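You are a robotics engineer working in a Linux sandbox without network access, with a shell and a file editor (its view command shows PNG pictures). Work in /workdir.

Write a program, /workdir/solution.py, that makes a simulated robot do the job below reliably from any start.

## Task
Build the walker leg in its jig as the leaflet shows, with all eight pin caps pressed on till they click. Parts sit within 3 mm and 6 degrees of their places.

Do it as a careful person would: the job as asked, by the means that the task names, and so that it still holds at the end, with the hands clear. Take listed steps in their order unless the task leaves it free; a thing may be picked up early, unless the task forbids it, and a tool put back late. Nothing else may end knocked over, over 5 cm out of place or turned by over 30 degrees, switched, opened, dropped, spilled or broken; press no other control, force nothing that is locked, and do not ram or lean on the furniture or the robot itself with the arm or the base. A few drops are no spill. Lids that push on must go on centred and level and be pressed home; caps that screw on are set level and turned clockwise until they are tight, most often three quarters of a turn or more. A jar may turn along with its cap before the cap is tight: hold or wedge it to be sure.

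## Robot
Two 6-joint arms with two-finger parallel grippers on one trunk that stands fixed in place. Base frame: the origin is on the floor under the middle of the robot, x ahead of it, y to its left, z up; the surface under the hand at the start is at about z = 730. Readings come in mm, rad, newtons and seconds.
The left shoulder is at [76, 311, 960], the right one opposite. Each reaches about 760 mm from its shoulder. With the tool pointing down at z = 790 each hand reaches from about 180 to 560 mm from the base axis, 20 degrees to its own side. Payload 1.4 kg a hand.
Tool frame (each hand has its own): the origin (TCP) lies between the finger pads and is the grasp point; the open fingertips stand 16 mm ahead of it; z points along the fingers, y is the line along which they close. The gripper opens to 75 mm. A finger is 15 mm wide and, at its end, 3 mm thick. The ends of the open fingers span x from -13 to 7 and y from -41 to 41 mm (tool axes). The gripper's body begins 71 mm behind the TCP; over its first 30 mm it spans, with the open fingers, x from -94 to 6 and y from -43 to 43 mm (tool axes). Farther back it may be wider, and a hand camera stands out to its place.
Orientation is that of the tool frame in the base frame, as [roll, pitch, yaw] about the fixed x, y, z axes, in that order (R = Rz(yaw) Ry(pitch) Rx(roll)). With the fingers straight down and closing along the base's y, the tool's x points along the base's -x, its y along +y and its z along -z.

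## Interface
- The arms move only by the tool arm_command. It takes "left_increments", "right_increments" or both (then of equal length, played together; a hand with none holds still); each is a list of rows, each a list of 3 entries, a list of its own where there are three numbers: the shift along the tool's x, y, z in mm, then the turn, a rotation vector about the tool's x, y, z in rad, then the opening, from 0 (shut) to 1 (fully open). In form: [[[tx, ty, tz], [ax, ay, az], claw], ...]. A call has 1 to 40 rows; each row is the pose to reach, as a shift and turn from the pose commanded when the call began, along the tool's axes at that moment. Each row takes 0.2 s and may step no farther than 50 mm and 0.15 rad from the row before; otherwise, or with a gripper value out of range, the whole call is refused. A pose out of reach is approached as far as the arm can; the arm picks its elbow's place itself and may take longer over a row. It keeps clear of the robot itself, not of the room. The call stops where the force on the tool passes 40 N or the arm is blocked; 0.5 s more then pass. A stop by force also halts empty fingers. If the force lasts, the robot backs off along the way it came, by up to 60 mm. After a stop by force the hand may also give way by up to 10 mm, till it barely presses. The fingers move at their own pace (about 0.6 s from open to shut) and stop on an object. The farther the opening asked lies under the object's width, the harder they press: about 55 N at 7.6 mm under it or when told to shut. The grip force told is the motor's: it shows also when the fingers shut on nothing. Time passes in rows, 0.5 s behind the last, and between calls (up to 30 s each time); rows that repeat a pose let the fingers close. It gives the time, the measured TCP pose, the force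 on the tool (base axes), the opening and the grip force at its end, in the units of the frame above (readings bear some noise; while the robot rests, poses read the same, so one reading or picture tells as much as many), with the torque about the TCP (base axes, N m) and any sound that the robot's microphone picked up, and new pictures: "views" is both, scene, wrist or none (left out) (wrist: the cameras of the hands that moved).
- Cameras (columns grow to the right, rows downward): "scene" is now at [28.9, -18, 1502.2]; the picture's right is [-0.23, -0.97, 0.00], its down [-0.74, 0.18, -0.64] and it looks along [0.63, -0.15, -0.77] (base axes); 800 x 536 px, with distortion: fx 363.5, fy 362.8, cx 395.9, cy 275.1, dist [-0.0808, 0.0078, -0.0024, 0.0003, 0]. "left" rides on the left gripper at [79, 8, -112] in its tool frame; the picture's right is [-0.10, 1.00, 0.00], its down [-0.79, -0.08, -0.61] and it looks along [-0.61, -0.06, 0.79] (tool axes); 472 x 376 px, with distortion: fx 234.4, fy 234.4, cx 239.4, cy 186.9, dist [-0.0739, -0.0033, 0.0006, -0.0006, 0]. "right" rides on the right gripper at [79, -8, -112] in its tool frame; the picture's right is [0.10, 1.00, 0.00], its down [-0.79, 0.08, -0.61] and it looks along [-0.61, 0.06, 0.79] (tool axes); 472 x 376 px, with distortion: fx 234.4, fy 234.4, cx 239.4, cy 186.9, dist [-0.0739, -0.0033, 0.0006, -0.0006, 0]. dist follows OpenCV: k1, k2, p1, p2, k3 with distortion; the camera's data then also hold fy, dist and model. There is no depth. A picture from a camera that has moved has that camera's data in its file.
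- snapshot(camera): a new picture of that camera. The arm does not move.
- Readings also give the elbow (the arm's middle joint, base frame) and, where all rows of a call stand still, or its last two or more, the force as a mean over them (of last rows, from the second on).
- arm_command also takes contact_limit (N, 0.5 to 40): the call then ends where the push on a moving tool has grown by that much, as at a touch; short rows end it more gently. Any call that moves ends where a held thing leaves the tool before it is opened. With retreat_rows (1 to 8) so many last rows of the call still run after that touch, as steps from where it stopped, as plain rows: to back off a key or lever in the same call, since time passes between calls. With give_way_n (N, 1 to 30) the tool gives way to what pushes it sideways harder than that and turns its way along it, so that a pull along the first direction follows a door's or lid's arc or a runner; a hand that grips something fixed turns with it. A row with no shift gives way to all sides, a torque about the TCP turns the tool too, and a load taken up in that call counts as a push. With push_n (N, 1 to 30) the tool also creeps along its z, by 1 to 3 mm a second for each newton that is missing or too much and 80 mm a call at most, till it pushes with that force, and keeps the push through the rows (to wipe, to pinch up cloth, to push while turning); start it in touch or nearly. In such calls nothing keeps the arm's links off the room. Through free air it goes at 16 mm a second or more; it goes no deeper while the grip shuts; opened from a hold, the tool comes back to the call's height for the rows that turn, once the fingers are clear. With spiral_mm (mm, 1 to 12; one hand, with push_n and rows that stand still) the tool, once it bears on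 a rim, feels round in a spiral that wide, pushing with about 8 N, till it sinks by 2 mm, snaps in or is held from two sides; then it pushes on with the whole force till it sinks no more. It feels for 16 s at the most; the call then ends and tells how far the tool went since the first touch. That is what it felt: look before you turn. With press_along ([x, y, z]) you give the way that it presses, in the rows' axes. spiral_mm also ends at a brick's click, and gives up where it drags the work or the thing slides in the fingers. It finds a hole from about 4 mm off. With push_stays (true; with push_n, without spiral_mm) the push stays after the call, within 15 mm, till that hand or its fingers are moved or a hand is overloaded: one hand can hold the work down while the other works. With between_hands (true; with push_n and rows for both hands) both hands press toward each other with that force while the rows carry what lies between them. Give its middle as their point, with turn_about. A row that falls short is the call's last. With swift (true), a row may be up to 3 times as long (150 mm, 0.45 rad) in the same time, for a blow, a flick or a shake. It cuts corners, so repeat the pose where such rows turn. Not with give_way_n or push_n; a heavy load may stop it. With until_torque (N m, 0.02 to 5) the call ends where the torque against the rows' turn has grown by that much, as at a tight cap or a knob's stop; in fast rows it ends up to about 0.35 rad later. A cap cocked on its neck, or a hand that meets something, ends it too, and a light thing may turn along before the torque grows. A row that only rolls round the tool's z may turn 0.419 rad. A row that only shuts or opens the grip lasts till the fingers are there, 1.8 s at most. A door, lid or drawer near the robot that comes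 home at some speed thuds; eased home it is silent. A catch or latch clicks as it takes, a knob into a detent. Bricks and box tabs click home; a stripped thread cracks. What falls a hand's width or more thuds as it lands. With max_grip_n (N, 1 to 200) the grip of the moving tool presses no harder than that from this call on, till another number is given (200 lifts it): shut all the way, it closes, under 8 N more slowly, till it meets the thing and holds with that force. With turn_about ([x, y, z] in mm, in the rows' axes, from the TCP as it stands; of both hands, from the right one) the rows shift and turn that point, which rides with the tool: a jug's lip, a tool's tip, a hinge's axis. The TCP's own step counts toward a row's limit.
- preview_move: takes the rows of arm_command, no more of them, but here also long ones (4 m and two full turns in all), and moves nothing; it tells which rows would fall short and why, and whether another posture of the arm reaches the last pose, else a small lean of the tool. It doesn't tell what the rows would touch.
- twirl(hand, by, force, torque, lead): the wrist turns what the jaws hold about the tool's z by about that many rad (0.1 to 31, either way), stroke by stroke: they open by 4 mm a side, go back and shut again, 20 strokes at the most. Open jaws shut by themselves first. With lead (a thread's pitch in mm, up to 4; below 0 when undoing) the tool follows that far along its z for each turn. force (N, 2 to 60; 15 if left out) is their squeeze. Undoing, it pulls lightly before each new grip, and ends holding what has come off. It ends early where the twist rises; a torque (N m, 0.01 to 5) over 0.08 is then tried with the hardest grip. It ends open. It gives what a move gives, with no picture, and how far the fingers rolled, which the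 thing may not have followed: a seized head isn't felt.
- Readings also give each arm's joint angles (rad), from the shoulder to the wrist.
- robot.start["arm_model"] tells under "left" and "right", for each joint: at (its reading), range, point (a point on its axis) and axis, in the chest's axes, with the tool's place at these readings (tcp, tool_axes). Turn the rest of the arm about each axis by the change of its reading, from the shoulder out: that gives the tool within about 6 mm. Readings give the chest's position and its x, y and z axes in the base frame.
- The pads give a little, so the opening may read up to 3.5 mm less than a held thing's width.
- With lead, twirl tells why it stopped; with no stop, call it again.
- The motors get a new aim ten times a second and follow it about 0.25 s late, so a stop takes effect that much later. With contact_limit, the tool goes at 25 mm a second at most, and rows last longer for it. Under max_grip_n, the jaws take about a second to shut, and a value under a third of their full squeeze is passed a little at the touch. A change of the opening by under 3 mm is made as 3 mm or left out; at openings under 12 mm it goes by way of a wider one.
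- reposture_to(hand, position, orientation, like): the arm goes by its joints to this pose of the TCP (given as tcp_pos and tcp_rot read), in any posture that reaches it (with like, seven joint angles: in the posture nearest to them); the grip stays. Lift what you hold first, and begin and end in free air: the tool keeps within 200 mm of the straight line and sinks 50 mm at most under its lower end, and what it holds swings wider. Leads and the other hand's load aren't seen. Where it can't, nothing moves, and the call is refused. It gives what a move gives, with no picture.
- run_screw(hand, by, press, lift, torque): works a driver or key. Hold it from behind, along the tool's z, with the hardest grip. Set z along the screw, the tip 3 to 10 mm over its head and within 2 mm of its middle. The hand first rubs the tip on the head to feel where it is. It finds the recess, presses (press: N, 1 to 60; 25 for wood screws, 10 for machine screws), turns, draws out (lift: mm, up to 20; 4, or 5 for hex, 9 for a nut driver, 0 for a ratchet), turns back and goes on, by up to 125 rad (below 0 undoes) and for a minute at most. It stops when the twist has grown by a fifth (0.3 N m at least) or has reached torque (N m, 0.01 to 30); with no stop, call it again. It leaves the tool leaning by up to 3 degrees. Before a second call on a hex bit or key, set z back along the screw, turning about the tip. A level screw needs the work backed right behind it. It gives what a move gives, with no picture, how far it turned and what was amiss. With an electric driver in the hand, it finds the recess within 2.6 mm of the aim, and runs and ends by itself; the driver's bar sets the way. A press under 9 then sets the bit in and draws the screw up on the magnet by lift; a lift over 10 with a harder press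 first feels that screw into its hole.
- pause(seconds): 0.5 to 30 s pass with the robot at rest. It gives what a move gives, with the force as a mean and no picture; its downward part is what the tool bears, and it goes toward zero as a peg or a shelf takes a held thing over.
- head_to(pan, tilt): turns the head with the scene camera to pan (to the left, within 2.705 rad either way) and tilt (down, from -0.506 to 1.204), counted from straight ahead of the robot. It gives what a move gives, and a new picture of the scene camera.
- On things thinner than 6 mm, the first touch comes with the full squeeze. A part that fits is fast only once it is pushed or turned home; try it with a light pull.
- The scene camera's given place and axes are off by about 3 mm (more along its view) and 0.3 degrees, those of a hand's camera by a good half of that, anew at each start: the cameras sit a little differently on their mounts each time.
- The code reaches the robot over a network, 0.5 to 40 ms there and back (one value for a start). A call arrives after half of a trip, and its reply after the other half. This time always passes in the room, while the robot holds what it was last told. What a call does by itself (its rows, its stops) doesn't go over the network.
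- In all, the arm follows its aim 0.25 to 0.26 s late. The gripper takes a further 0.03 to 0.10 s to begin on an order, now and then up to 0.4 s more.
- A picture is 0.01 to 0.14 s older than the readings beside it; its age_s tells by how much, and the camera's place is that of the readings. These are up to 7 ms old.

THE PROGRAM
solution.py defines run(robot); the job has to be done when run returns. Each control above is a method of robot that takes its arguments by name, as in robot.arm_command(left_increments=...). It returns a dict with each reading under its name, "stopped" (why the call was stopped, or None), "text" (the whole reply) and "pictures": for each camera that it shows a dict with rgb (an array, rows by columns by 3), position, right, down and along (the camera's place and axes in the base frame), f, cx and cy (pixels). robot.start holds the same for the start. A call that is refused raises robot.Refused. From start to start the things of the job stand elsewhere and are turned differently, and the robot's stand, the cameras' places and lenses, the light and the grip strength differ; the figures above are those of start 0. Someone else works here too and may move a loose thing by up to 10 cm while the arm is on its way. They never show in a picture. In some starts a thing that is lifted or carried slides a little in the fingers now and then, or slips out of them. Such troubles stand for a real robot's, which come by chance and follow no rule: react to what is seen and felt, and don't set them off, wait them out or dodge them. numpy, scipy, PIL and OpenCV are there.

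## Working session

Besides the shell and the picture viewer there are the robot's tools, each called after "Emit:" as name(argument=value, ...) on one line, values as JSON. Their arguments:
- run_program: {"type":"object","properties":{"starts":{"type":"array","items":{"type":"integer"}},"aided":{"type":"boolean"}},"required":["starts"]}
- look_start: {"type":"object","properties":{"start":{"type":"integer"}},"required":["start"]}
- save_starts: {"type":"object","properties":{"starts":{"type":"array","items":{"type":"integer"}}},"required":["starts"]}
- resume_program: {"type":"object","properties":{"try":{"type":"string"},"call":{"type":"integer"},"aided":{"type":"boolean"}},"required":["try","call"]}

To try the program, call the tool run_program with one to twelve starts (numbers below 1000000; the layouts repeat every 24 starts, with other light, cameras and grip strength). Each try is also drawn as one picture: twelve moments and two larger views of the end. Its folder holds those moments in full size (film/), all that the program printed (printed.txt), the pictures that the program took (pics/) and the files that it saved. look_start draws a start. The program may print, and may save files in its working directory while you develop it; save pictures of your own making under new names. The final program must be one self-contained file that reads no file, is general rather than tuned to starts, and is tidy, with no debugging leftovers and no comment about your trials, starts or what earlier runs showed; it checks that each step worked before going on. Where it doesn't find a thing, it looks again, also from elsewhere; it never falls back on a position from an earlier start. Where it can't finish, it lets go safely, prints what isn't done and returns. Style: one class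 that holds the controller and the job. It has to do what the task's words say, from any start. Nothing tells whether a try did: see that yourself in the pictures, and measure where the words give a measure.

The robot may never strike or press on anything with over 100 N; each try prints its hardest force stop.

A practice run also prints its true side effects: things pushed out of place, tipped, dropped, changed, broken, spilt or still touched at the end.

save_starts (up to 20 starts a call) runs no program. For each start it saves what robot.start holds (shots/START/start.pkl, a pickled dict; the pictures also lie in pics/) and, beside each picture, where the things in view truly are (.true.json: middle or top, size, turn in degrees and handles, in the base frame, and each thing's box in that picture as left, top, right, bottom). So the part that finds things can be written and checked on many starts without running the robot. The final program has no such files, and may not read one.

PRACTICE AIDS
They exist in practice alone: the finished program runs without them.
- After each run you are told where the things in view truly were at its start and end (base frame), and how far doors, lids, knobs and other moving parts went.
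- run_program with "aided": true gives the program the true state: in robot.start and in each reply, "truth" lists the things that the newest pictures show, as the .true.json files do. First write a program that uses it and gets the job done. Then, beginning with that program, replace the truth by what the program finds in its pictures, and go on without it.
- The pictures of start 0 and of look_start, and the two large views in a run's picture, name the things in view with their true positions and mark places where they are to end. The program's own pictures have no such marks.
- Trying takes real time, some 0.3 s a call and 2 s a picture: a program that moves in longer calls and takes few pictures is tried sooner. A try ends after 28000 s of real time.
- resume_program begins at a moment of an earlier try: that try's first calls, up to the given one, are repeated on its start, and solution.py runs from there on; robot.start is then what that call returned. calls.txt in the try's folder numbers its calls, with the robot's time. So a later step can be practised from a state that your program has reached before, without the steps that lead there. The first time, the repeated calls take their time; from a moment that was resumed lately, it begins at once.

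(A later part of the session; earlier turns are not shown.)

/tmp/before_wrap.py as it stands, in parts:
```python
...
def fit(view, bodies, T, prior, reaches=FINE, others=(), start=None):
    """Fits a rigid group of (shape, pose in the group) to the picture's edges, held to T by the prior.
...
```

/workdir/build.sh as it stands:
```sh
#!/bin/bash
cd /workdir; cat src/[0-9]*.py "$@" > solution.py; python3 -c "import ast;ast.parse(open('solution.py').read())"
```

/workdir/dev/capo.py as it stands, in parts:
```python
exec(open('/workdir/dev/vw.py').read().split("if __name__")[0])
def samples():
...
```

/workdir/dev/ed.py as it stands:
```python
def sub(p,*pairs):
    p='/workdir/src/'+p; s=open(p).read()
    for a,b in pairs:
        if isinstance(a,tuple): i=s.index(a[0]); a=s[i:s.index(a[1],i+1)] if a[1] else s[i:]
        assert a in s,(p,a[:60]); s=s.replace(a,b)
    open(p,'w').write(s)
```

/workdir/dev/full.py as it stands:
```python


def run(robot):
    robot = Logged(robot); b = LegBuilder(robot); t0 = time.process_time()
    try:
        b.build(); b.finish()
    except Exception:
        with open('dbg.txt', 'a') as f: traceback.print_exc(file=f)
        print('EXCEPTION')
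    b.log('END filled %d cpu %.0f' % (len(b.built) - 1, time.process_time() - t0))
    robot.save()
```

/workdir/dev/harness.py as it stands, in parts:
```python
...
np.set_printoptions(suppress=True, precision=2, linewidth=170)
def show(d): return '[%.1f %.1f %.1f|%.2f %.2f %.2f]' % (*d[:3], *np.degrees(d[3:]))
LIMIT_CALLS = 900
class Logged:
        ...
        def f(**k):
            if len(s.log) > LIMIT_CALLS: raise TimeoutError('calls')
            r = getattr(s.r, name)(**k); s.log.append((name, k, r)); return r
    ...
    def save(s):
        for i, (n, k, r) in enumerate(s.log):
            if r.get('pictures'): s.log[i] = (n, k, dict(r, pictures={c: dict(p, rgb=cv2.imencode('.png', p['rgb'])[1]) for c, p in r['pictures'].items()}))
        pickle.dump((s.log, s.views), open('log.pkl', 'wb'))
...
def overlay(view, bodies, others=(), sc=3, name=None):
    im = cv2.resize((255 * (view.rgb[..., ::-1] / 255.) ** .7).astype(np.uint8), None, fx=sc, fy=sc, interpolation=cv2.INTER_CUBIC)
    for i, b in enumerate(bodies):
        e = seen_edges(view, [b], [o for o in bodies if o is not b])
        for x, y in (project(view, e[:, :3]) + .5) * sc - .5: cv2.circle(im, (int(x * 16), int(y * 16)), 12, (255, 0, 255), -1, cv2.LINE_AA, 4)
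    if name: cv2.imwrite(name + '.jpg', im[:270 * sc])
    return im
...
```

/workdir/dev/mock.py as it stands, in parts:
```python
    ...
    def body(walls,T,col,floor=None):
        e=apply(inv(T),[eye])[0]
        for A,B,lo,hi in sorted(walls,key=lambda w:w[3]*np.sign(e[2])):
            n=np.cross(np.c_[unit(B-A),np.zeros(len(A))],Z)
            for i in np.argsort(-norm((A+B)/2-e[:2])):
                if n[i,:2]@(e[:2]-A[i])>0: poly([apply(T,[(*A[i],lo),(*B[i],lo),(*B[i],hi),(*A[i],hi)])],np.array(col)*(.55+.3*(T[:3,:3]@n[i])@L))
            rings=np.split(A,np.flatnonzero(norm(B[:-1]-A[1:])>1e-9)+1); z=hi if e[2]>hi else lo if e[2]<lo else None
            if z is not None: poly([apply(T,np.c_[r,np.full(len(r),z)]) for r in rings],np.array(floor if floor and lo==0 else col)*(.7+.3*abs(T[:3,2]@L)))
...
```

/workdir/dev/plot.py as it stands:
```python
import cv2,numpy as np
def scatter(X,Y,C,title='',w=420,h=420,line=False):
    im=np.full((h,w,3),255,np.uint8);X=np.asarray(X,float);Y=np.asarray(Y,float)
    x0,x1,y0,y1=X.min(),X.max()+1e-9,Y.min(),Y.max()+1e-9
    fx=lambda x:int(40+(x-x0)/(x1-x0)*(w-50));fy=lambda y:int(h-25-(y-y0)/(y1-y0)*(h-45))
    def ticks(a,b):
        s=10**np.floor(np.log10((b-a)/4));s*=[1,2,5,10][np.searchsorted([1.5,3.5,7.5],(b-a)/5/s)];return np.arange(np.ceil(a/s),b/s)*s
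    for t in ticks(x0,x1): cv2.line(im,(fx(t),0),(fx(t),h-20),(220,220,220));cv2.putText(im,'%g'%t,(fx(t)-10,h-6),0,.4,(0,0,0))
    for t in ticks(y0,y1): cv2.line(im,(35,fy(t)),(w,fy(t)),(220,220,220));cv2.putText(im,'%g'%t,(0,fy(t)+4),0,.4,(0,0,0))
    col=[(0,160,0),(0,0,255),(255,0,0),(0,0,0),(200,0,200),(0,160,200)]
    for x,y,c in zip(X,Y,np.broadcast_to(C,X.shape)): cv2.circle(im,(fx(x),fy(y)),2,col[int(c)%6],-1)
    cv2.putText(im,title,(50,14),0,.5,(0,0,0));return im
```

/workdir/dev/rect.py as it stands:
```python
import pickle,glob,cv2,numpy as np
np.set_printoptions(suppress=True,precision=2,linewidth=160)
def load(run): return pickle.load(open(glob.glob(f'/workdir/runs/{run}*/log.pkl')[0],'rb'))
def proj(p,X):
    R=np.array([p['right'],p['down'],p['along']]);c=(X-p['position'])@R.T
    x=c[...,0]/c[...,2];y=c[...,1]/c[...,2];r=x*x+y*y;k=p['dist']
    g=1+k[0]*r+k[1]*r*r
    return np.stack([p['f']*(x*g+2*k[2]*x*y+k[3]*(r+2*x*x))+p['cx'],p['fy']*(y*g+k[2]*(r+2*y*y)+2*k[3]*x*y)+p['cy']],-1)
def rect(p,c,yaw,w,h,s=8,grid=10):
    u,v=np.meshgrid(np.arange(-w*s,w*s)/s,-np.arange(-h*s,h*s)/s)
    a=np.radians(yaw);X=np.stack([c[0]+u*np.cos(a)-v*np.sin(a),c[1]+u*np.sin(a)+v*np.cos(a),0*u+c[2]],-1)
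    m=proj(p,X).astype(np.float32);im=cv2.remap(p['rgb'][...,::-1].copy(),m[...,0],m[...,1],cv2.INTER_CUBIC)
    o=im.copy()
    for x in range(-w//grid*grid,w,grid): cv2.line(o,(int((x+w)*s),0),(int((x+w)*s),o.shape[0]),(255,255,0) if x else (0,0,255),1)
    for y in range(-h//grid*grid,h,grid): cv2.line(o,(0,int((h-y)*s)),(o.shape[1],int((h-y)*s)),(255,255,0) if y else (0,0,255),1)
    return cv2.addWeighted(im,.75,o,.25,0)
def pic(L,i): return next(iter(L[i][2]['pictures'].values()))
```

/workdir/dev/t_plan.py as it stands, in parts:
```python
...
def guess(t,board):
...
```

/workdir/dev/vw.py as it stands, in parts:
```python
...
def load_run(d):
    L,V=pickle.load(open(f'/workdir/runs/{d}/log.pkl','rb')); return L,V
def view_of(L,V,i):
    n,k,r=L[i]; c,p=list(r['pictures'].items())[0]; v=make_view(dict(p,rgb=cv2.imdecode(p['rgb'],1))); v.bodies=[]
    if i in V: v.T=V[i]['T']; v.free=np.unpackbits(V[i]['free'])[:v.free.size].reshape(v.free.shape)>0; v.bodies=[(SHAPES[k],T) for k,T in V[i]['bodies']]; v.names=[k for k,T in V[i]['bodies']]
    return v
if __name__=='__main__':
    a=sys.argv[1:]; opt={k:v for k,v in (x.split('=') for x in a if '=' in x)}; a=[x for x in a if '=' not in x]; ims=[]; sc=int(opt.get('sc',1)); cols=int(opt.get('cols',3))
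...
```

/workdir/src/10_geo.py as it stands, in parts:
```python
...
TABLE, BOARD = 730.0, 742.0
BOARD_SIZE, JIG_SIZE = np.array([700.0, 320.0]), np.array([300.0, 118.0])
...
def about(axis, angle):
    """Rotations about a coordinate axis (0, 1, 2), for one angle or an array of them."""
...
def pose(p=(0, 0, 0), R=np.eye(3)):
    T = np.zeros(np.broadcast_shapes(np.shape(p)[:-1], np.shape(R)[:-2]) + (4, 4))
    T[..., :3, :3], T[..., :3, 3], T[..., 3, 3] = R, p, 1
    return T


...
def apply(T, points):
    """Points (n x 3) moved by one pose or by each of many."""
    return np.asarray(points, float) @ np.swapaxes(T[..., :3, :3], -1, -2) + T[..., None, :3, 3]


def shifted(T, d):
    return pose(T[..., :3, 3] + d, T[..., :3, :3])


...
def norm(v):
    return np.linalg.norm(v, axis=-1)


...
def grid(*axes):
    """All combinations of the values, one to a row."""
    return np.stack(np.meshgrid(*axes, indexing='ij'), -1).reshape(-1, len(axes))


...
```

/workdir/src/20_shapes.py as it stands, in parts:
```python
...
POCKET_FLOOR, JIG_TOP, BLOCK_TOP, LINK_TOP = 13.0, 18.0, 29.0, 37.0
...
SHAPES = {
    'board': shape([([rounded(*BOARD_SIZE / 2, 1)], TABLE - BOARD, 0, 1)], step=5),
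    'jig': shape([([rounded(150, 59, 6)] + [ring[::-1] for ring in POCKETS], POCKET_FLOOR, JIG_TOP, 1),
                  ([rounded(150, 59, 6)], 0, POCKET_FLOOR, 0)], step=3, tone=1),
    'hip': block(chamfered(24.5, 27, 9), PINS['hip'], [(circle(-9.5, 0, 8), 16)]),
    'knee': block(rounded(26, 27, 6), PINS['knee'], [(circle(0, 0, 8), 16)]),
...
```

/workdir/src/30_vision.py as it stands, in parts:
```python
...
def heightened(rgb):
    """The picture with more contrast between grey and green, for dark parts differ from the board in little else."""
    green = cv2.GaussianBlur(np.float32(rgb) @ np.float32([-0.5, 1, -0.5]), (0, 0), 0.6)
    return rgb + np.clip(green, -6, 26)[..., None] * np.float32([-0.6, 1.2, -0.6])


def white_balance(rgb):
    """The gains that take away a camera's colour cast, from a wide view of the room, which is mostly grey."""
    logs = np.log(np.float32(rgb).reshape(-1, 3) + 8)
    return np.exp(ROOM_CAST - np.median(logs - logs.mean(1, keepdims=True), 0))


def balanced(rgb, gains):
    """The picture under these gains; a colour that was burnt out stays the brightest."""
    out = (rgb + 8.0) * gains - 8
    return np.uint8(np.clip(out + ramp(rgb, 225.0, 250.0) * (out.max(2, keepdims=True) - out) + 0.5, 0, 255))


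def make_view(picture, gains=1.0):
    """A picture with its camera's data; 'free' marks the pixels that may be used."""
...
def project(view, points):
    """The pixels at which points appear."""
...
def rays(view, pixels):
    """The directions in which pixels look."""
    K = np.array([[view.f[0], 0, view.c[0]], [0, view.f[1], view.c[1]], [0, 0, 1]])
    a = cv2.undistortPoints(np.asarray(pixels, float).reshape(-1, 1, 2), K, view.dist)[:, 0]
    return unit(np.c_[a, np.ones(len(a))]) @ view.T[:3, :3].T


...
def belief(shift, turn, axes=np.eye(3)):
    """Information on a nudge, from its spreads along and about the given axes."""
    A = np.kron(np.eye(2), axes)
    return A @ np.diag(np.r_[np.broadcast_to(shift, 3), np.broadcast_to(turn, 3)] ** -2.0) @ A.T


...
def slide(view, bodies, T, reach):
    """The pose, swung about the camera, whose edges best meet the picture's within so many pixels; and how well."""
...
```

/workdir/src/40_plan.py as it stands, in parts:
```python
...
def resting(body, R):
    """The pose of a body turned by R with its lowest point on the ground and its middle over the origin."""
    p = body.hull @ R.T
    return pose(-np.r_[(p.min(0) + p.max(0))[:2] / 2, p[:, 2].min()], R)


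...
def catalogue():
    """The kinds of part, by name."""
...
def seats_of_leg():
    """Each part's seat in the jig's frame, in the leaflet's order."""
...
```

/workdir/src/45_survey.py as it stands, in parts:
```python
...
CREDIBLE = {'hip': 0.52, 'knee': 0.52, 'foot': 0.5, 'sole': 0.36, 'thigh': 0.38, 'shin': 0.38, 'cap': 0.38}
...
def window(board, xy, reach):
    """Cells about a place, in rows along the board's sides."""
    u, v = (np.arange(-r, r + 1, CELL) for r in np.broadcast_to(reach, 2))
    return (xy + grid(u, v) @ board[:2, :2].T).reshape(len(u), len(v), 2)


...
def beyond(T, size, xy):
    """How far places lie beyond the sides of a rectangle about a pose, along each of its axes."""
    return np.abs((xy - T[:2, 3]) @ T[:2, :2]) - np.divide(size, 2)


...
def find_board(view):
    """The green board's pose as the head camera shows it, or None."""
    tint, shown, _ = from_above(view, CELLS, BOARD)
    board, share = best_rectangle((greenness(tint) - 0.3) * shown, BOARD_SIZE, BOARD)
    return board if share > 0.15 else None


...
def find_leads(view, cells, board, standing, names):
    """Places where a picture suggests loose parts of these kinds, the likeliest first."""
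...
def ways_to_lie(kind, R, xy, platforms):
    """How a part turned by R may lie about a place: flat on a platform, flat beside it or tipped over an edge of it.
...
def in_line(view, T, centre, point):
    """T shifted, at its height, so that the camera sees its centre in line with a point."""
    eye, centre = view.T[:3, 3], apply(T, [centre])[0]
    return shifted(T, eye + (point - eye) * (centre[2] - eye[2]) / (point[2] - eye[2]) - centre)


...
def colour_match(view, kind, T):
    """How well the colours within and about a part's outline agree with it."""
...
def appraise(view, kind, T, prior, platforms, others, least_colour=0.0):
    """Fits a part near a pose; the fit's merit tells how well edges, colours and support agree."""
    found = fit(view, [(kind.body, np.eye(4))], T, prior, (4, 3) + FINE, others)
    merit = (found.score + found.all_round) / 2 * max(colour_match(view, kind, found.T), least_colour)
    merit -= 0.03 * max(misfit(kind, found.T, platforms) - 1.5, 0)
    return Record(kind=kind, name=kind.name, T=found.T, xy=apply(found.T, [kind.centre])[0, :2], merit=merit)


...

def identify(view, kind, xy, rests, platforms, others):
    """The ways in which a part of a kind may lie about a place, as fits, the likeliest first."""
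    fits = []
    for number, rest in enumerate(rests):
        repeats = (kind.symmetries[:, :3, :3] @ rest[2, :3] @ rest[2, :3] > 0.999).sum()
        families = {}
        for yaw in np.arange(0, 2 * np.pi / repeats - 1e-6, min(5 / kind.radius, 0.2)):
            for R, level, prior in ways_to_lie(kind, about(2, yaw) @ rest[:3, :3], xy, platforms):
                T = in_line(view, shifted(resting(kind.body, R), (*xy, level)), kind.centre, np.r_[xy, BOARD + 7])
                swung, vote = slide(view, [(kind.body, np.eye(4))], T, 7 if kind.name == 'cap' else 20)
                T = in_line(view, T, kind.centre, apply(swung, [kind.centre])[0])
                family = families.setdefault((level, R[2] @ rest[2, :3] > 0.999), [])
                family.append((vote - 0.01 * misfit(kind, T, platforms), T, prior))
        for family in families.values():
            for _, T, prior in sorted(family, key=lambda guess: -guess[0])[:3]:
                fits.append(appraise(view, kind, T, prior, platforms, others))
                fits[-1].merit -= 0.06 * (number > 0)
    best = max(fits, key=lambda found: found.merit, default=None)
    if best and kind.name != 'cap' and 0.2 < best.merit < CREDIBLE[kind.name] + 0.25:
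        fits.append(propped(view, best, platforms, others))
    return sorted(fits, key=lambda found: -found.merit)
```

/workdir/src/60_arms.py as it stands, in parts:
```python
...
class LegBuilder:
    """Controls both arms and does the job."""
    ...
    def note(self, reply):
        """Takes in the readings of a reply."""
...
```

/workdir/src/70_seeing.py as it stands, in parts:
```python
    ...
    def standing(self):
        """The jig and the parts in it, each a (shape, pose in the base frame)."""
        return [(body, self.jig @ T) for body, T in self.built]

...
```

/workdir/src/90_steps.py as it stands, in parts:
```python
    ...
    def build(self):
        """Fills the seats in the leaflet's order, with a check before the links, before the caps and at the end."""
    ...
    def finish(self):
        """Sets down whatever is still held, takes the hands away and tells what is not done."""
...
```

View /tmp/m.png

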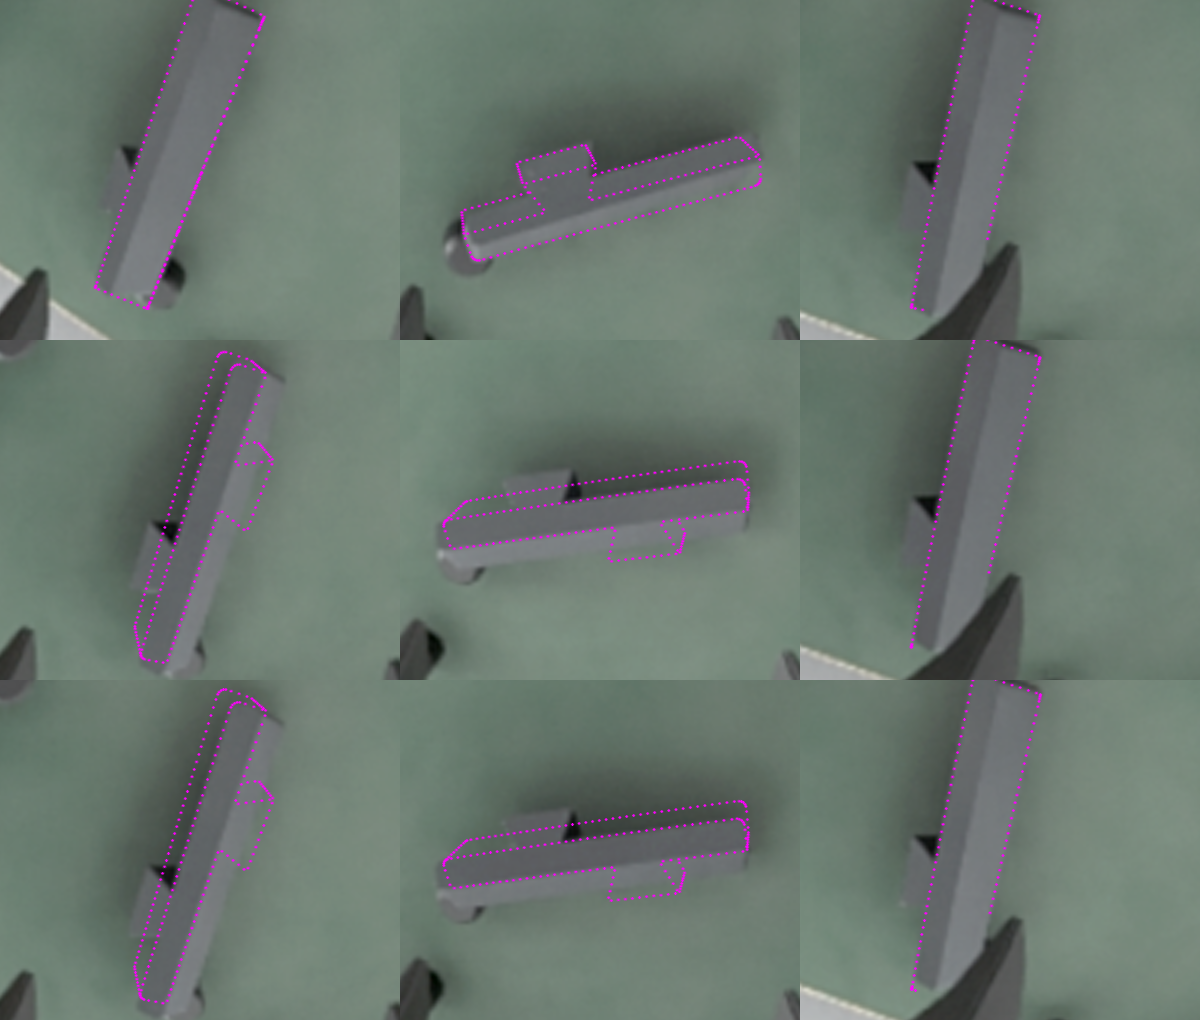

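```bash
cd /workdir && cat > /tmp/j8.py <<'EOF'
exec(open('/workdir/dev/lib.py').read())
jig=pose((442,8,742),about(2,-np.pi/2)); seats=seats_of_leg(); built=[(SHAPES['jig'],np.eye(4))]+[(SHAPES[s.name],s.T) for s in seats[:3]]
kind=catalogue()['sole']; board=pose((480,10,742),about(2,np.pi/2))
platforms=[(board,BOARD_SIZE,BOARD,TABLE),(jig,JIG_SIZE,BOARD+JIG_TOP,BOARD)]; standing=[(b,jig@T) for b,T in built]
views=pickle.load(open('/tmp/v85.pkl','rb'))
def askew(view,kind,xy,platforms,others):
    guesses=[]
    level=BOARD if beyond(platforms[0][0],BOARD_SIZE,xy).max()<0 else TABLE
    for rest in kind.rests:
      for a,b in grid((-.5,0,.5),(-.2,0,.2)):
        R0=about(0,b)@about(1,a)@rest[:3,:3]
        for yaw in np.arange(0,2*np.pi,min(5/kind.radius,.2)):
            T=in_line(view,shifted(resting(kind.body,about(2,yaw)@R0),(*xy,level)),kind.centre,np.r_[xy,BOARD+7])
            sw,vote=slide(view,[(kind.body,np.eye(4))],T,20)
            guesses.append((vote,in_line(view,T,kind.centre,apply(sw,[kind.centre])[0])))
    guesses.sort(key=lambda g:-g[0])
    fits=[appraise(view,kind,T,belief((6,6,1.5),.15),platforms,others) for _,T in guesses[:30]]
    return sorted(fits,key=lambda f:-f.merit)
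ims=[]
for n,v,sc in views:
    xy=np.array([433,-264.])
    t=time.time(); fits=askew(v,kind,xy,platforms,standing); f=fits[0]
    ff=fit(v,[(kind.body,np.eye(4))],f.T,belief(1,.01))
    print(n,np.array([f.merit for f in fits[:4]]),f.T[2,:3],f.xy,apply(f.T,kind.body.hull)[:,2].min().round(1),round(time.time()-t,1),np.array([ff.score,ff.all_round,colour_match(v,kind,f.T)]))
    im=overlay(v,[(kind.body,fits[0].T)],sc=3); u,w=(project(v,fits[0].T[:3,3])*3).astype(int); ims.append(np.pad(im,((250,250),(250,250),(0,0)))[w+80:w+420,u+50:u+450])
ims+=[ims[0]*0]*(-len(ims)%3)
cv2.imwrite('/tmp/m.png',cv2.resize(np.vstack([np.hstack(ims[i:i+3]) for i in range(0,len(ims),3)]),None,fx=.8,fy=.8,interpolation=cv2.INTER_AREA))
EOF
python3 /tmp/j8.py
```

```text
179 [0.51 0.47 0.42 0.41] [ 0.64 -0.1   0.76] [ 431.6  -265.02] 740.4 3.6 [0.51 0.5  1.  ]
184 [0.54 0.54 0.53 0.46] [ 0.64 -0.14  0.75] [ 431.29 -264.29] 740.8 3.4 [0.57 0.51 1.  ]
204 [0.56 0.55 0.52 0.48] [ 0.62 -0.11  0.78] [ 432.92 -264.78] 741.6 3.2 [0.54 0.58 1.  ]
206 [0.55 0.55 0.55 0.54] [ 0.65 -0.16  0.74] [ 430.22 -262.74] 741.9 3.3 [0.57 0.54 1.  ]
255 [0.56 0.56 0.56 0.55] [ 0.65 -0.12  0.75] [ 431.19 -264.32] 741.0 3.3 [0.58 0.54 1.  ]
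274 [0.56 0.54 0.5  0.49] [ 0.62 -0.1   0.78] [ 432.71 -264.59] 741.3 3.2 [0.54 0.58 1.  ]
277 [0.54 0.53 0.53 0.44] [ 0.65 -0.12  0.75] [ 431.84 -263.52] 740.7 3.4 [0.56 0.52 1.  ]
328 [0.52 0.51 0.51 0.5 ] [ 0.65 -0.11  0.75] [ 431.3  -264.42] 740.8 3.3 [0.54 0.5  1.  ]
347 [0.57 0.53 0.53 0.51] [ 0.63 -0.09  0.77] [ 432.1  -263.68] 740.1 3.5 [0.56 0.59 1.  ]
```

View /tmp/m.png

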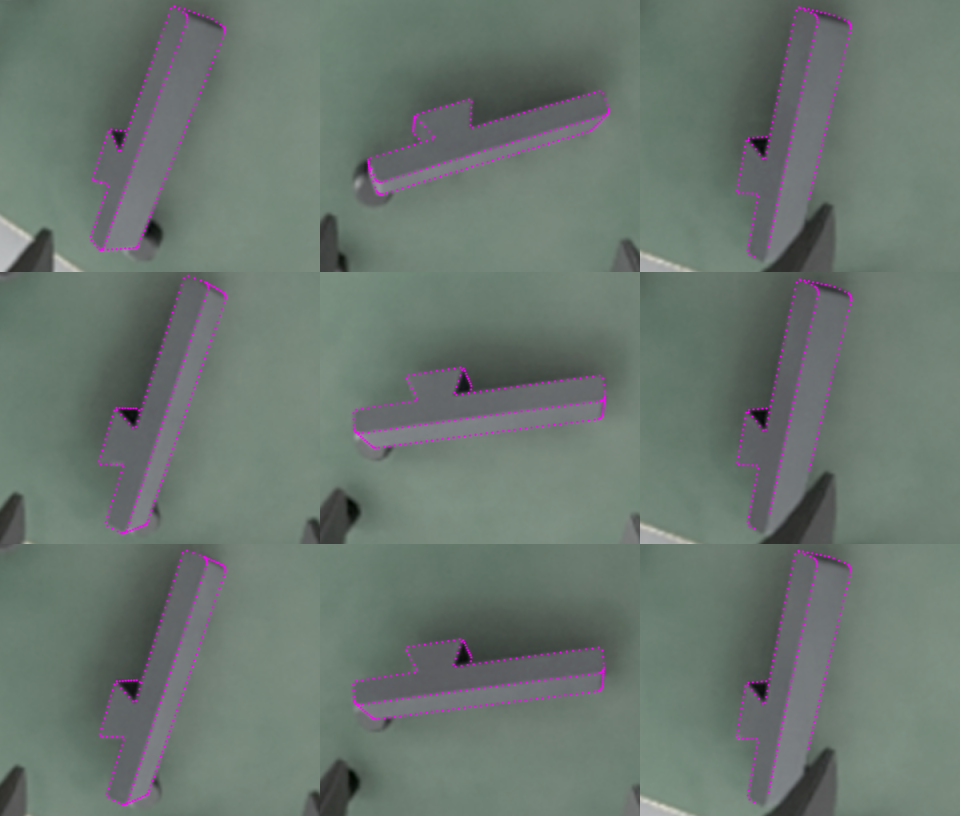

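```bash
cd /workdir && python3 - <<'EOF'
exec(open('/workdir/dev/ed.py').read())
sub('45_survey.py',
('''def identify(view, kind, xy, rests, platforms, others):
''','''def placed(view, kind, R, xy, level):
    """The pose of a part, turned by R and resting at a level, that best meets the edges about a place; and how well."""
    T = in_line(view, shifted(resting(kind.body, R), (*xy, level)), kind.centre, np.r_[xy, BOARD + 7])
    swung, vote = slide(view, [(kind.body, np.eye(4))], T, 7 if kind.name == 'cap' else 20)
    return in_line(view, T, kind.centre, apply(swung, [kind.centre])[0]), vote


def askew(view, kind, xy, platforms, others):
    """Fits a part that may lean far out of the ways in which it rests by itself."""
    levels = {level for _, level, _ in ways_to_lie(kind, np.eye(3), xy, platforms)}
    roll, pitch, yaw = grid((-0.45, 0, 0.45), (-0.45, 0, 0.45), np.arange(0, 2 * np.pi, 5 / kind.radius)).T
    guesses = [placed(view, kind, R, xy, level) for rest in kind.rests for level in levels
               for R in about(2, yaw) @ about(1, pitch) @ about(0, roll) @ rest[:3, :3]]
    fits = [appraise(view, kind, T, belief((6, 6, 1.5), 0.15), platforms, others)
            for T, _ in sorted(guesses, key=lambda guess: -guess[1])[:30]]
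    found = max(fits, key=lambda found: found.merit)
    found.merit -= 0.06
    return found


def identify(view, kind, xy, rests, platforms, others):
'''),
('''                T = in_line(view, shifted(resting(kind.body, R), (*xy, level)), kind.centre, np.r_[xy, BOARD + 7])
                swung, vote = slide(view, [(kind.body, np.eye(4))], T, 7 if kind.name == 'cap' else 20)
                T = in_line(view, T, kind.centre, apply(swung, [kind.centre])[0])
''','''                T, vote = placed(view, kind, R, xy, level)
'''))
EOF
grep -n "def take_stock" -A42 src/70_seeing.py | sed -n 14,30p
sed -i 's/t=time.time(); fits=askew(v,kind,xy,platforms,standing); f=fits\[0\]/t=time.time(); f=ASK(v,kind,xy,platforms,standing); fits=[f]/; s/^def askew/ASK=askew\ndef askew/' /tmp/j8.py; python3 /tmp/j8.py
```

```text
268-        finds = [refind(view, thing, 4, self.screens(thing))
269-                 for thing in self.loose if in_view(thing) or thing is target]
270-        finds = [thing for thing in finds if thing.merit > CREDIBLE[thing.name] + 0.1]
271-        leads = find_leads(view, window(self.board, target.xy, 190), self.board, standing[thorough:], self.wanted())
272-        leads = [lead for lead in leads
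273-                 if lead.score > 0.25 and norm(lead.xy - target.xy) < 110 and not self.explained(lead, finds)]
274-        if not any(lead.name == target.name and norm(lead.xy - target.xy) < 8 for lead in leads):
275-            leads.append(target)
276-        for lead in leads:
277-            kind = self.kinds[lead.name]
278-            usual = lead.name in ('hip', 'knee', 'foot') and lead.name not in self.upset
279-            finds += identify(view, kind, lead.xy, kind.rests[:1] if usual else kind.rests, platforms, standing)[:1]
280-        self.log('stock %s %s %s: ' % (target.name, target.xy.round(), view.jig) + ' '.join('%s%s%.2f/%d' % (t.name, t.xy.round(), t.merit, np.degrees(np.arccos(min(t.T[2, 2], 1)))) for t in finds if t.merit > 0.3))
281-        for thing in finds:
282-            thing.fresh = norm(thing.xy - target.xy) < 50
283-            earlier = [old for old in self.loose if old.name == thing.name and norm(old.xy - thing.xy) < 25]
284-            thing.looks = thing.fresh + max((old.looks for old in earlier), default=0)
179 [0.39] [1.   0.04 0.07] [ 433.67 -263.97] 746.7 3.8 [0.46 0.44 1.  ]
184 [0.48] [ 0.64 -0.14  0.75] [ 431.36 -264.28] 740.7 3.6 [0.57 0.51 1.  ]
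204 [0.49] [ 0.62 -0.11  0.78] [ 432.93 -264.84] 741.4 3.4 [0.54 0.57 1.  ]
206 [0.49] [ 0.65 -0.13  0.75] [ 431.2  -263.41] 740.4 3.5 [0.57 0.53 1.  ]
255 [0.5] [ 0.65 -0.14  0.75] [ 431.45 -264.53] 740.3 3.4 [0.58 0.55 1.  ]
274 [0.5] [ 0.62 -0.1   0.78] [ 432.72 -264.66] 741.0 3.2 [0.54 0.58 1.  ]
277 [0.48] [ 0.65 -0.12  0.75] [ 431.92 -263.58] 740.5 3.4 [0.57 0.52 1.  ]
328 [0.45] [ 0.65 -0.12  0.75] [ 431.4  -264.48] 740.5 3.3 [0.54 0.5  1.  ]
347 [0.51] [ 0.63 -0.09  0.77] [ 432.11 -263.74] 739.9 3.2 [0.56 0.59 1.  ]
```

Emit:
save_starts(starts=[85])

```text
shots/85: start.pkl, pics/000_scene.true.json, pics/000_right.true.json, pics/000_left.true.json
```

```bash
cd /workdir && python3 - <<'EOF'
exec(open('/workdir/dev/ed.py').read())
sub('45_survey.py',
('''    levels = {level for _, level, _ in ways_to_lie(kind, np.eye(3), xy, platforms)}
    roll, pitch, yaw = grid((-0.45, 0, 0.45), (-0.45, 0, 0.45), np.arange(0, 2 * np.pi, 5 / kind.radius)).T
    guesses = [placed(view, kind, R, xy, level) for rest in kind.rests for level in levels
               for R in about(2, yaw) @ about(1, pitch) @ about(0, roll) @ rest[:3, :3]]
''','''    levels, guesses = {level for _, level, _ in ways_to_lie(kind, np.eye(3), xy, platforms)}, []
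    for rest in kind.rests:
        leans = np.minimum(16 / np.ptp(apply(rest, kind.body.hull), 0)[:2], 0.5)
        pitch, roll, yaw = grid(*np.outer(leans, (-1, 0, 1)), np.arange(0, 2 * np.pi, 5 / kind.radius)).T
        turns = about(2, yaw) @ about(1, pitch) @ about(0, roll) @ rest[:3, :3]
        guesses += [placed(view, kind, R, xy, level) for R in turns for level in levels]
'''))
sub('70_seeing.py',
('''            finds += identify(view, kind, lead.xy, kind.rests[:1] if usual else kind.rests, platforms, standing)[:1]
''','''            fits = identify(view, kind, lead.xy, kind.rests[:1] if usual else kind.rests, platforms, standing)[:1]
            sought = lead.name == target.name != 'cap' and lead.name in self.upset and lead is not target
            if sought and lead.score > 0.5 and fits and fits[0].merit < CREDIBLE[lead.name] + 0.15:
                fits.append(askew(view, kind, lead.xy, platforms, standing))
            finds += fits
'''))
EOF
python3 /tmp/j8.py; sed -n '/def take_stock/,/def failures_at/p' src/70_seeing.py | tail -22
```

```text
179 [0.45] [ 0.64 -0.1   0.76] [ 431.6  -265.02] 740.4 3.3 [0.51 0.5  1.  ]
184 [0.48] [ 0.64 -0.14  0.75] [ 431.29 -264.29] 740.8 3.3 [0.57 0.51 1.  ]
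204 [0.5] [ 0.62 -0.1   0.78] [ 432.87 -264.39] 742.8 3.2 [0.54 0.58 1.  ]
206 [0.49] [ 0.64 -0.16  0.75] [ 430.22 -262.76] 741.8 3.2 [0.57 0.54 1.  ]
255 [0.5] [ 0.65 -0.12  0.75] [ 431.19 -264.32] 741.0 3.2 [0.58 0.54 1.  ]
274 [0.5] [ 0.62 -0.1   0.78] [ 432.71 -264.59] 741.3 3.2 [0.54 0.58 1.  ]
277 [0.48] [ 0.65 -0.12  0.75] [ 431.84 -263.53] 740.8 3.3 [0.56 0.52 1.  ]
328 [0.46] [ 0.65 -0.11  0.75] [ 431.3  -264.42] 740.8 3.3 [0.54 0.5  1.  ]
347 [0.51] [ 0.63 -0.09  0.77] [ 432.1  -263.68] 740.1 3.4 [0.56 0.59 1.  ]
            sought = lead.name == target.name != 'cap' and lead.name in self.upset and lead is not target
            if sought and lead.score > 0.5 and fits and fits[0].merit < CREDIBLE[lead.name] + 0.15:
                fits.append(askew(view, kind, lead.xy, platforms, standing))
            finds += fits
        self.log('stock %s %s %s: ' % (target.name, target.xy.round(), view.jig) + ' '.join('%s%s%.2f/%d' % (t.name, t.xy.round(), t.merit, np.degrees(np.arccos(min(t.T[2, 2], 1)))) for t in finds if t.merit > 0.3))
        for thing in finds:
            thing.fresh = norm(thing.xy - target.xy) < 50
            earlier = [old for old in self.loose if old.name == thing.name and norm(old.xy - thing.xy) < 25]
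            thing.looks = thing.fresh + max((old.looks for old in earlier), default=0)
            before = max((old.evidence for old in earlier if alike(old, thing)), default=0)
            thing.evidence = thing.merit - CREDIBLE[thing.name] + before
        finds = [thing for thing in finds if thing.merit > CREDIBLE[thing.name]]
        finds += [thing for thing in self.loose if not in_view(thing) and thing is not target]
        self.loose = []
        for thing in sorted(finds, key=lambda thing: {'cap': 0.45, 'sole': 0.2}.get(thing.name, 0) - thing.merit):
            if not any(overlap(thing, other) for other in self.loose):
                self.loose.append(thing)
        self.leads = [lead for lead in self.leads if not self.explained(lead, self.loose)
                      and not (in_view(lead) and norm(lead.xy - target.xy) < 60)]
        self.log('', None, view, None, 'stock')

    def failures_at(self, xy):
```

```bash
cd /workdir && cat > /tmp/j9.py <<'EOF'
exec(open('/workdir/dev/vw.py').read().split("if __name__")[0])
kinds=catalogue(); ims=[]; tot=0; t0=time.time()
for d in sorted(glob.glob('/workdir/runs/034_start*'))[int(sys.argv[1])::2]:
    L,V=load_run(d.split('/')[-1])
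    g={c:white_balance(cv2.imdecode(p['rgb'],1)) for c,p in L[0][2]['pictures'].items()}
    ids=[i for i in V if V[i]['what']=='stock']
    for i in ids[::3]:
        while not L[i][2].get('pictures'): i-=1
        if i not in V: continue
        v=view_of(L,V,i); c=list(L[i][2]['pictures'])[0]; v.rgb=balanced(v.rgb,g[c]); v.image=heightened(v.rgb)
        jig=v.bodies[0][1]; standing=[b for b in v.bodies if norm(b[1][:2,3]-jig[:2,3])<140 and (b[1][2,3]>752 or b is v.bodies[0])]
        st=L[4][2] if L[4][2].get('pictures') else L[3][2]; p=st['pictures']['scene']; board=find_board(make_view(dict(p,rgb=cv2.imdecode(p['rgb'],1))))
        platforms=[(board,BOARD_SIZE,BOARD,TABLE),(jig,JIG_SIZE,BOARD+JIG_TOP,BOARD)]
        r=rays(v,[(240,110)])[0]; xy=(v.T[:3,3]+r*(749-v.T[2,3])/r[2])[:2]
        for lead in find_leads(v,window(board,xy,190),board,standing[1:],['hip','knee','foot','sole','thigh','shin']):
            if lead.score>0.5 and norm(lead.xy-xy)<110:
                k=kinds[lead.name]; f=identify(v,k,lead.xy,k.rests,platforms,standing)[:1]
                if f and f[0].merit<CREDIBLE[lead.name]+0.15:
                    a=askew(v,k,lead.xy,platforms,standing); tot+=1
                    if a.merit>max(CREDIBLE[lead.name],f[0].merit):
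                        print(d[-7:],i,lead.name,lead.xy.round(),'%.2f %.2f %.2f'%(lead.score,f[0].merit,a.merit),a.T[2,:3])
                        im=overlay(v,[(k.body,a.T)],sc=2); u,w=(project(v,a.T[:3,3])*2).astype(int); im=np.pad(im,((250,250),(250,250),(0,0)))[w+140:w+360,u+130:u+370].copy(); cv2.putText(im,'%s %.2f>%.2f'%(lead.name,a.merit,f[0].merit),(4,16),0,.55,(0,255,255),2); ims.append(im)
    if time.time()-t0>450: break
print(tot); pickle.dump(ims,open('/tmp/fp%s.pkl'%sys.argv[1],'wb'))
EOF
(python3 /tmp/j9.py 0 > /tmp/a0.txt 2>&1 &) ; python3 /tmp/j9.py 1; sleep 20; cat /tmp/a0.txt
```

```text
start79 97 sole [226. 150.] 0.59 0.15 0.38 [-0.08  0.22 -0.97]
start81 22 sole [ 601. -206.] 0.56 0.35 0.54 [ 0.81 -0.58  0.01]
start81 135 sole [ 516. -186.] 0.97 0.39 0.39 [-1.   -0.01  0.  ]
start81 141 sole [ 517. -184.] 0.80 0.46 0.47 [-1.    0.02  0.  ]
start81 219 sole [264. 261.] 0.55 0.45 0.47 [ 0.81 -0.32  0.48]
start81 219 sole [236. 185.] 0.55 0.29 0.49 [ 0.87 -0.12 -0.48]
start81 440 sole [ 373. -148.] 0.53 0.00 0.44 [0.9  0.02 0.44]
start89 493 sole [292.  55.] 0.57 0.28 0.42 [ 0.88 -0.02  0.48]
start91 109 sole [652.  96.] 0.54 0.34 0.42 [ 1.   -0.06 -0.02]
start93 218 sole [ 313. -296.] 0.58 0.34 0.40 [ 0.98 -0.18 -0.08]
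start95 91 sole [247. -32.] 0.70 0.49 0.50 [0.14 0.19 0.97]
start95 332 sole [ 274. -309.] 0.52 0.45 0.47 [ 0.84 -0.15  0.53]
23
start74 90 sole [336. 133.] 0.57 0.30 0.49 [ 0.98 -0.04  0.2 ]
start80 90 sole [185.   7.] 0.57 0.35 0.49 [-0.06 -0.21 -0.98]
start80 131 sole [300. 170.] 0.70 0.34 0.44 [ 0.84 -0.31 -0.44]
start80 131 sole [190.  40.] 0.59 0.32 0.42 [ 0.96 -0.19  0.19]
start80 344 sole [181. -79.] 0.60 0.40 0.42 [ 0.81 -0.3   0.5 ]
start86 253 sole [ 587. -156.] 0.57 0.37 0.49 [ 0.78 -0.25 -0.57]
start86 354 sole [ 232. -389.] 0.67 0.21 0.49 [ 0.87 -0.4  -0.3 ]
start92 22 thigh [573. 258.] 0.50 0.47 0.49 [-0.09 -0.02  1.  ]
start92 107 sole [ 558. -157.] 0.71 0.49 0.54 [ 0.88  0.   -0.48]
start92 489 sole [ 341. -362.] 0.69 0.31 0.47 [ 0.95 -0.22  0.24]
22
```

```bash
cd /workdir && python3 - <<'EOF'
import pickle,cv2,numpy as np
ims=pickle.load(open('/tmp/fp1.pkl','rb'))+pickle.load(open('/tmp/fp0.pkl','rb')); ims=[cv2.resize(i,(240,220)) for i in ims]; ims+=[ims[0]*0]*(-len(ims)%6)
cv2.imwrite('/tmp/m.png',np.vstack([np.hstack(ims[i:i+6]) for i in range(0,len(ims),6)]))
EOF
```

```text
(no output)
```

View /tmp/m.png

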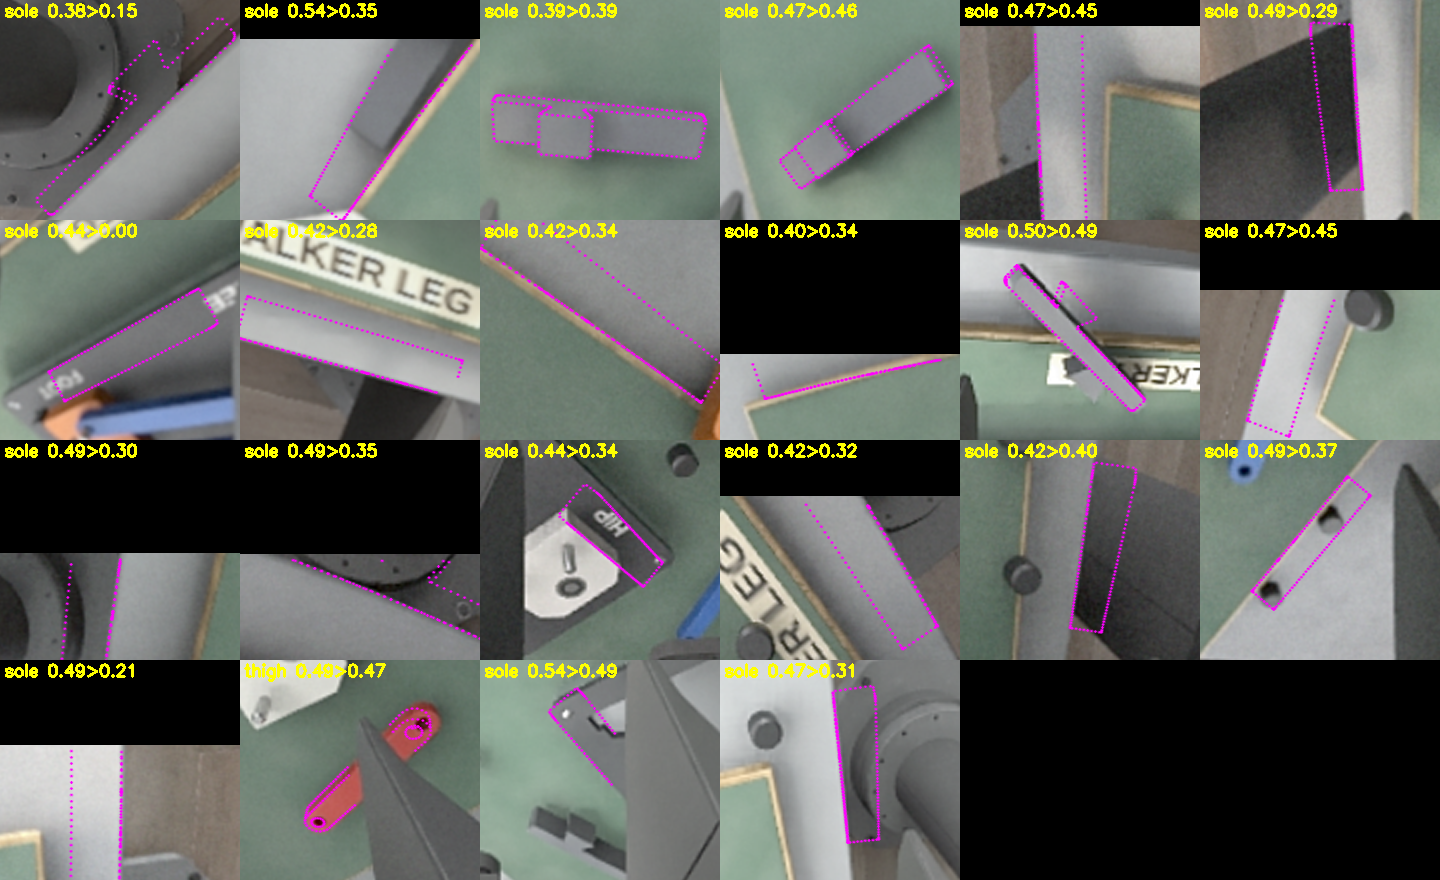

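```bash
cd /workdir && sed -i 's/if sought and lead.score > 0.5 and fits/if sought and lead.score > 0.75 and fits/' src/70_seeing.py && cat > /tmp/t1.py <<'EOF'


def run(robot):
    robot = Logged(robot); t0 = time.process_time()
    b = LegBuilder(Record(start=pickle.load(open('/workdir/shots/85/start.pkl', 'rb')))); b.robot = robot
    for a in b.arms: a.q = None
    b.note(robot.pause(seconds=0.5))
    for a in b.arms: a.aim = a.q
    for s in b.seats[:3]: s.place = s.T
    b.seats = b.seats[:4]; b.audits = {4}
    try:
        b.build(); b.finish()
    except Exception:
        with open('dbg.txt', 'a') as f: traceback.print_exc(file=f)
        print('EXCEPTION')
    b.log('END filled %d cpu %.0f' % (len(b.built) - 1, time.process_time() - t0))
    robot.save()
EOF
./build.sh dev/harness.py /tmp/t1.py
```

```text
(no output)
```

Emit:
resume_program(try="035_start85", call=153)

```text
start 85: the program ran to its end; ended at 440 s after 71 calls; force stops 0; side effects: none; picture: runs/042_start85/film.png
truly, at the start (base frame, mm): leg jig middle [442.0, 8.0, 751.0], turned -90.0 degrees; hip block middle [615.0, 382.0, 752.0], turned 94.0 degrees; knee block middle [630.0, 115.0, 758.0], turned -135.0 degrees; foot block middle [326.0, 96.0, 758.0], turned 15.0 degrees; foot sole middle [613.0, -47.0, 750.0], turned 78.0 degrees; thigh link middle [365.0, 299.0, 746.0], turned 53.0 degrees; thigh link middle [509.0, 208.0, 746.0], turned 148.0 degrees; shin link middle [489.0, 359.0, 746.0], turned -21.0 degrees; shin link middle [558.0, -191.0, 746.0], turned 4.0 degrees; pin cap middle [321.0, -323.0, 748.0], turned 173.0 degrees; pin cap middle [451.0, -300.0, 748.0], turned 26.0 degrees; pin cap middle [639.0, -232.0, 748.0], turned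 136.0 degrees; pin cap middle [534.0, -306.0, 748.0], turned 142.0 degrees; pin cap middle [601.0, -154.0, 748.0], turned 34.0 degrees; pin cap middle [489.0, -318.0, 748.0], turned -62.0 degrees; pin cap middle [366.0, -246.0, 748.0], turned 166.0 degrees
truly, at the end (base frame, mm): leg jig middle [442.0, 8.0, 751.0], turned -90.0 degrees; hip block middle [431.0, 110.0, 771.0], turned -90.0 degrees; knee block middle [457.0, 12.0, 771.0], turned -90.0 degrees; foot block middle [443.0, -98.0, 771.0], turned -90.0 degrees; foot sole middle [443.0, -118.0, 763.0], turned -91.0 degrees; thigh link middle [365.0, 299.0, 746.0], turned 53.0 degrees; thigh link middle [509.0, 208.0, 746.0], turned 148.0 degrees; shin link middle [489.0, 359.0, 746.0], turned -21.0 degrees; shin link middle [558.0, -191.0, 746.0], turned 4.0 degrees; pin cap middle [321.0, -323.0, 748.0], turned 173.0 degrees; pin cap middle [451.0, -301.0, 748.0], turned 26.0 degrees; pin cap middle [639.0, -232.0, 748.0], turned 136.0 degrees; pin cap middle [534.0, -306.0, 748.0], turned 142.0 degrees; pin cap middle [601.0, -154.0, 748.0], turned 35.0 degrees; pin cap middle [489.0, -318.0, 748.0], turned -62.0 degrees; pin cap middle [366.0, -246.0, 748.0], turned 166.0 degrees
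The leg is built and all eight caps clicked.
```

```bash
cd /workdir && ./build.sh dev/harness.py dev/full.py
```

```text
(no output)
```

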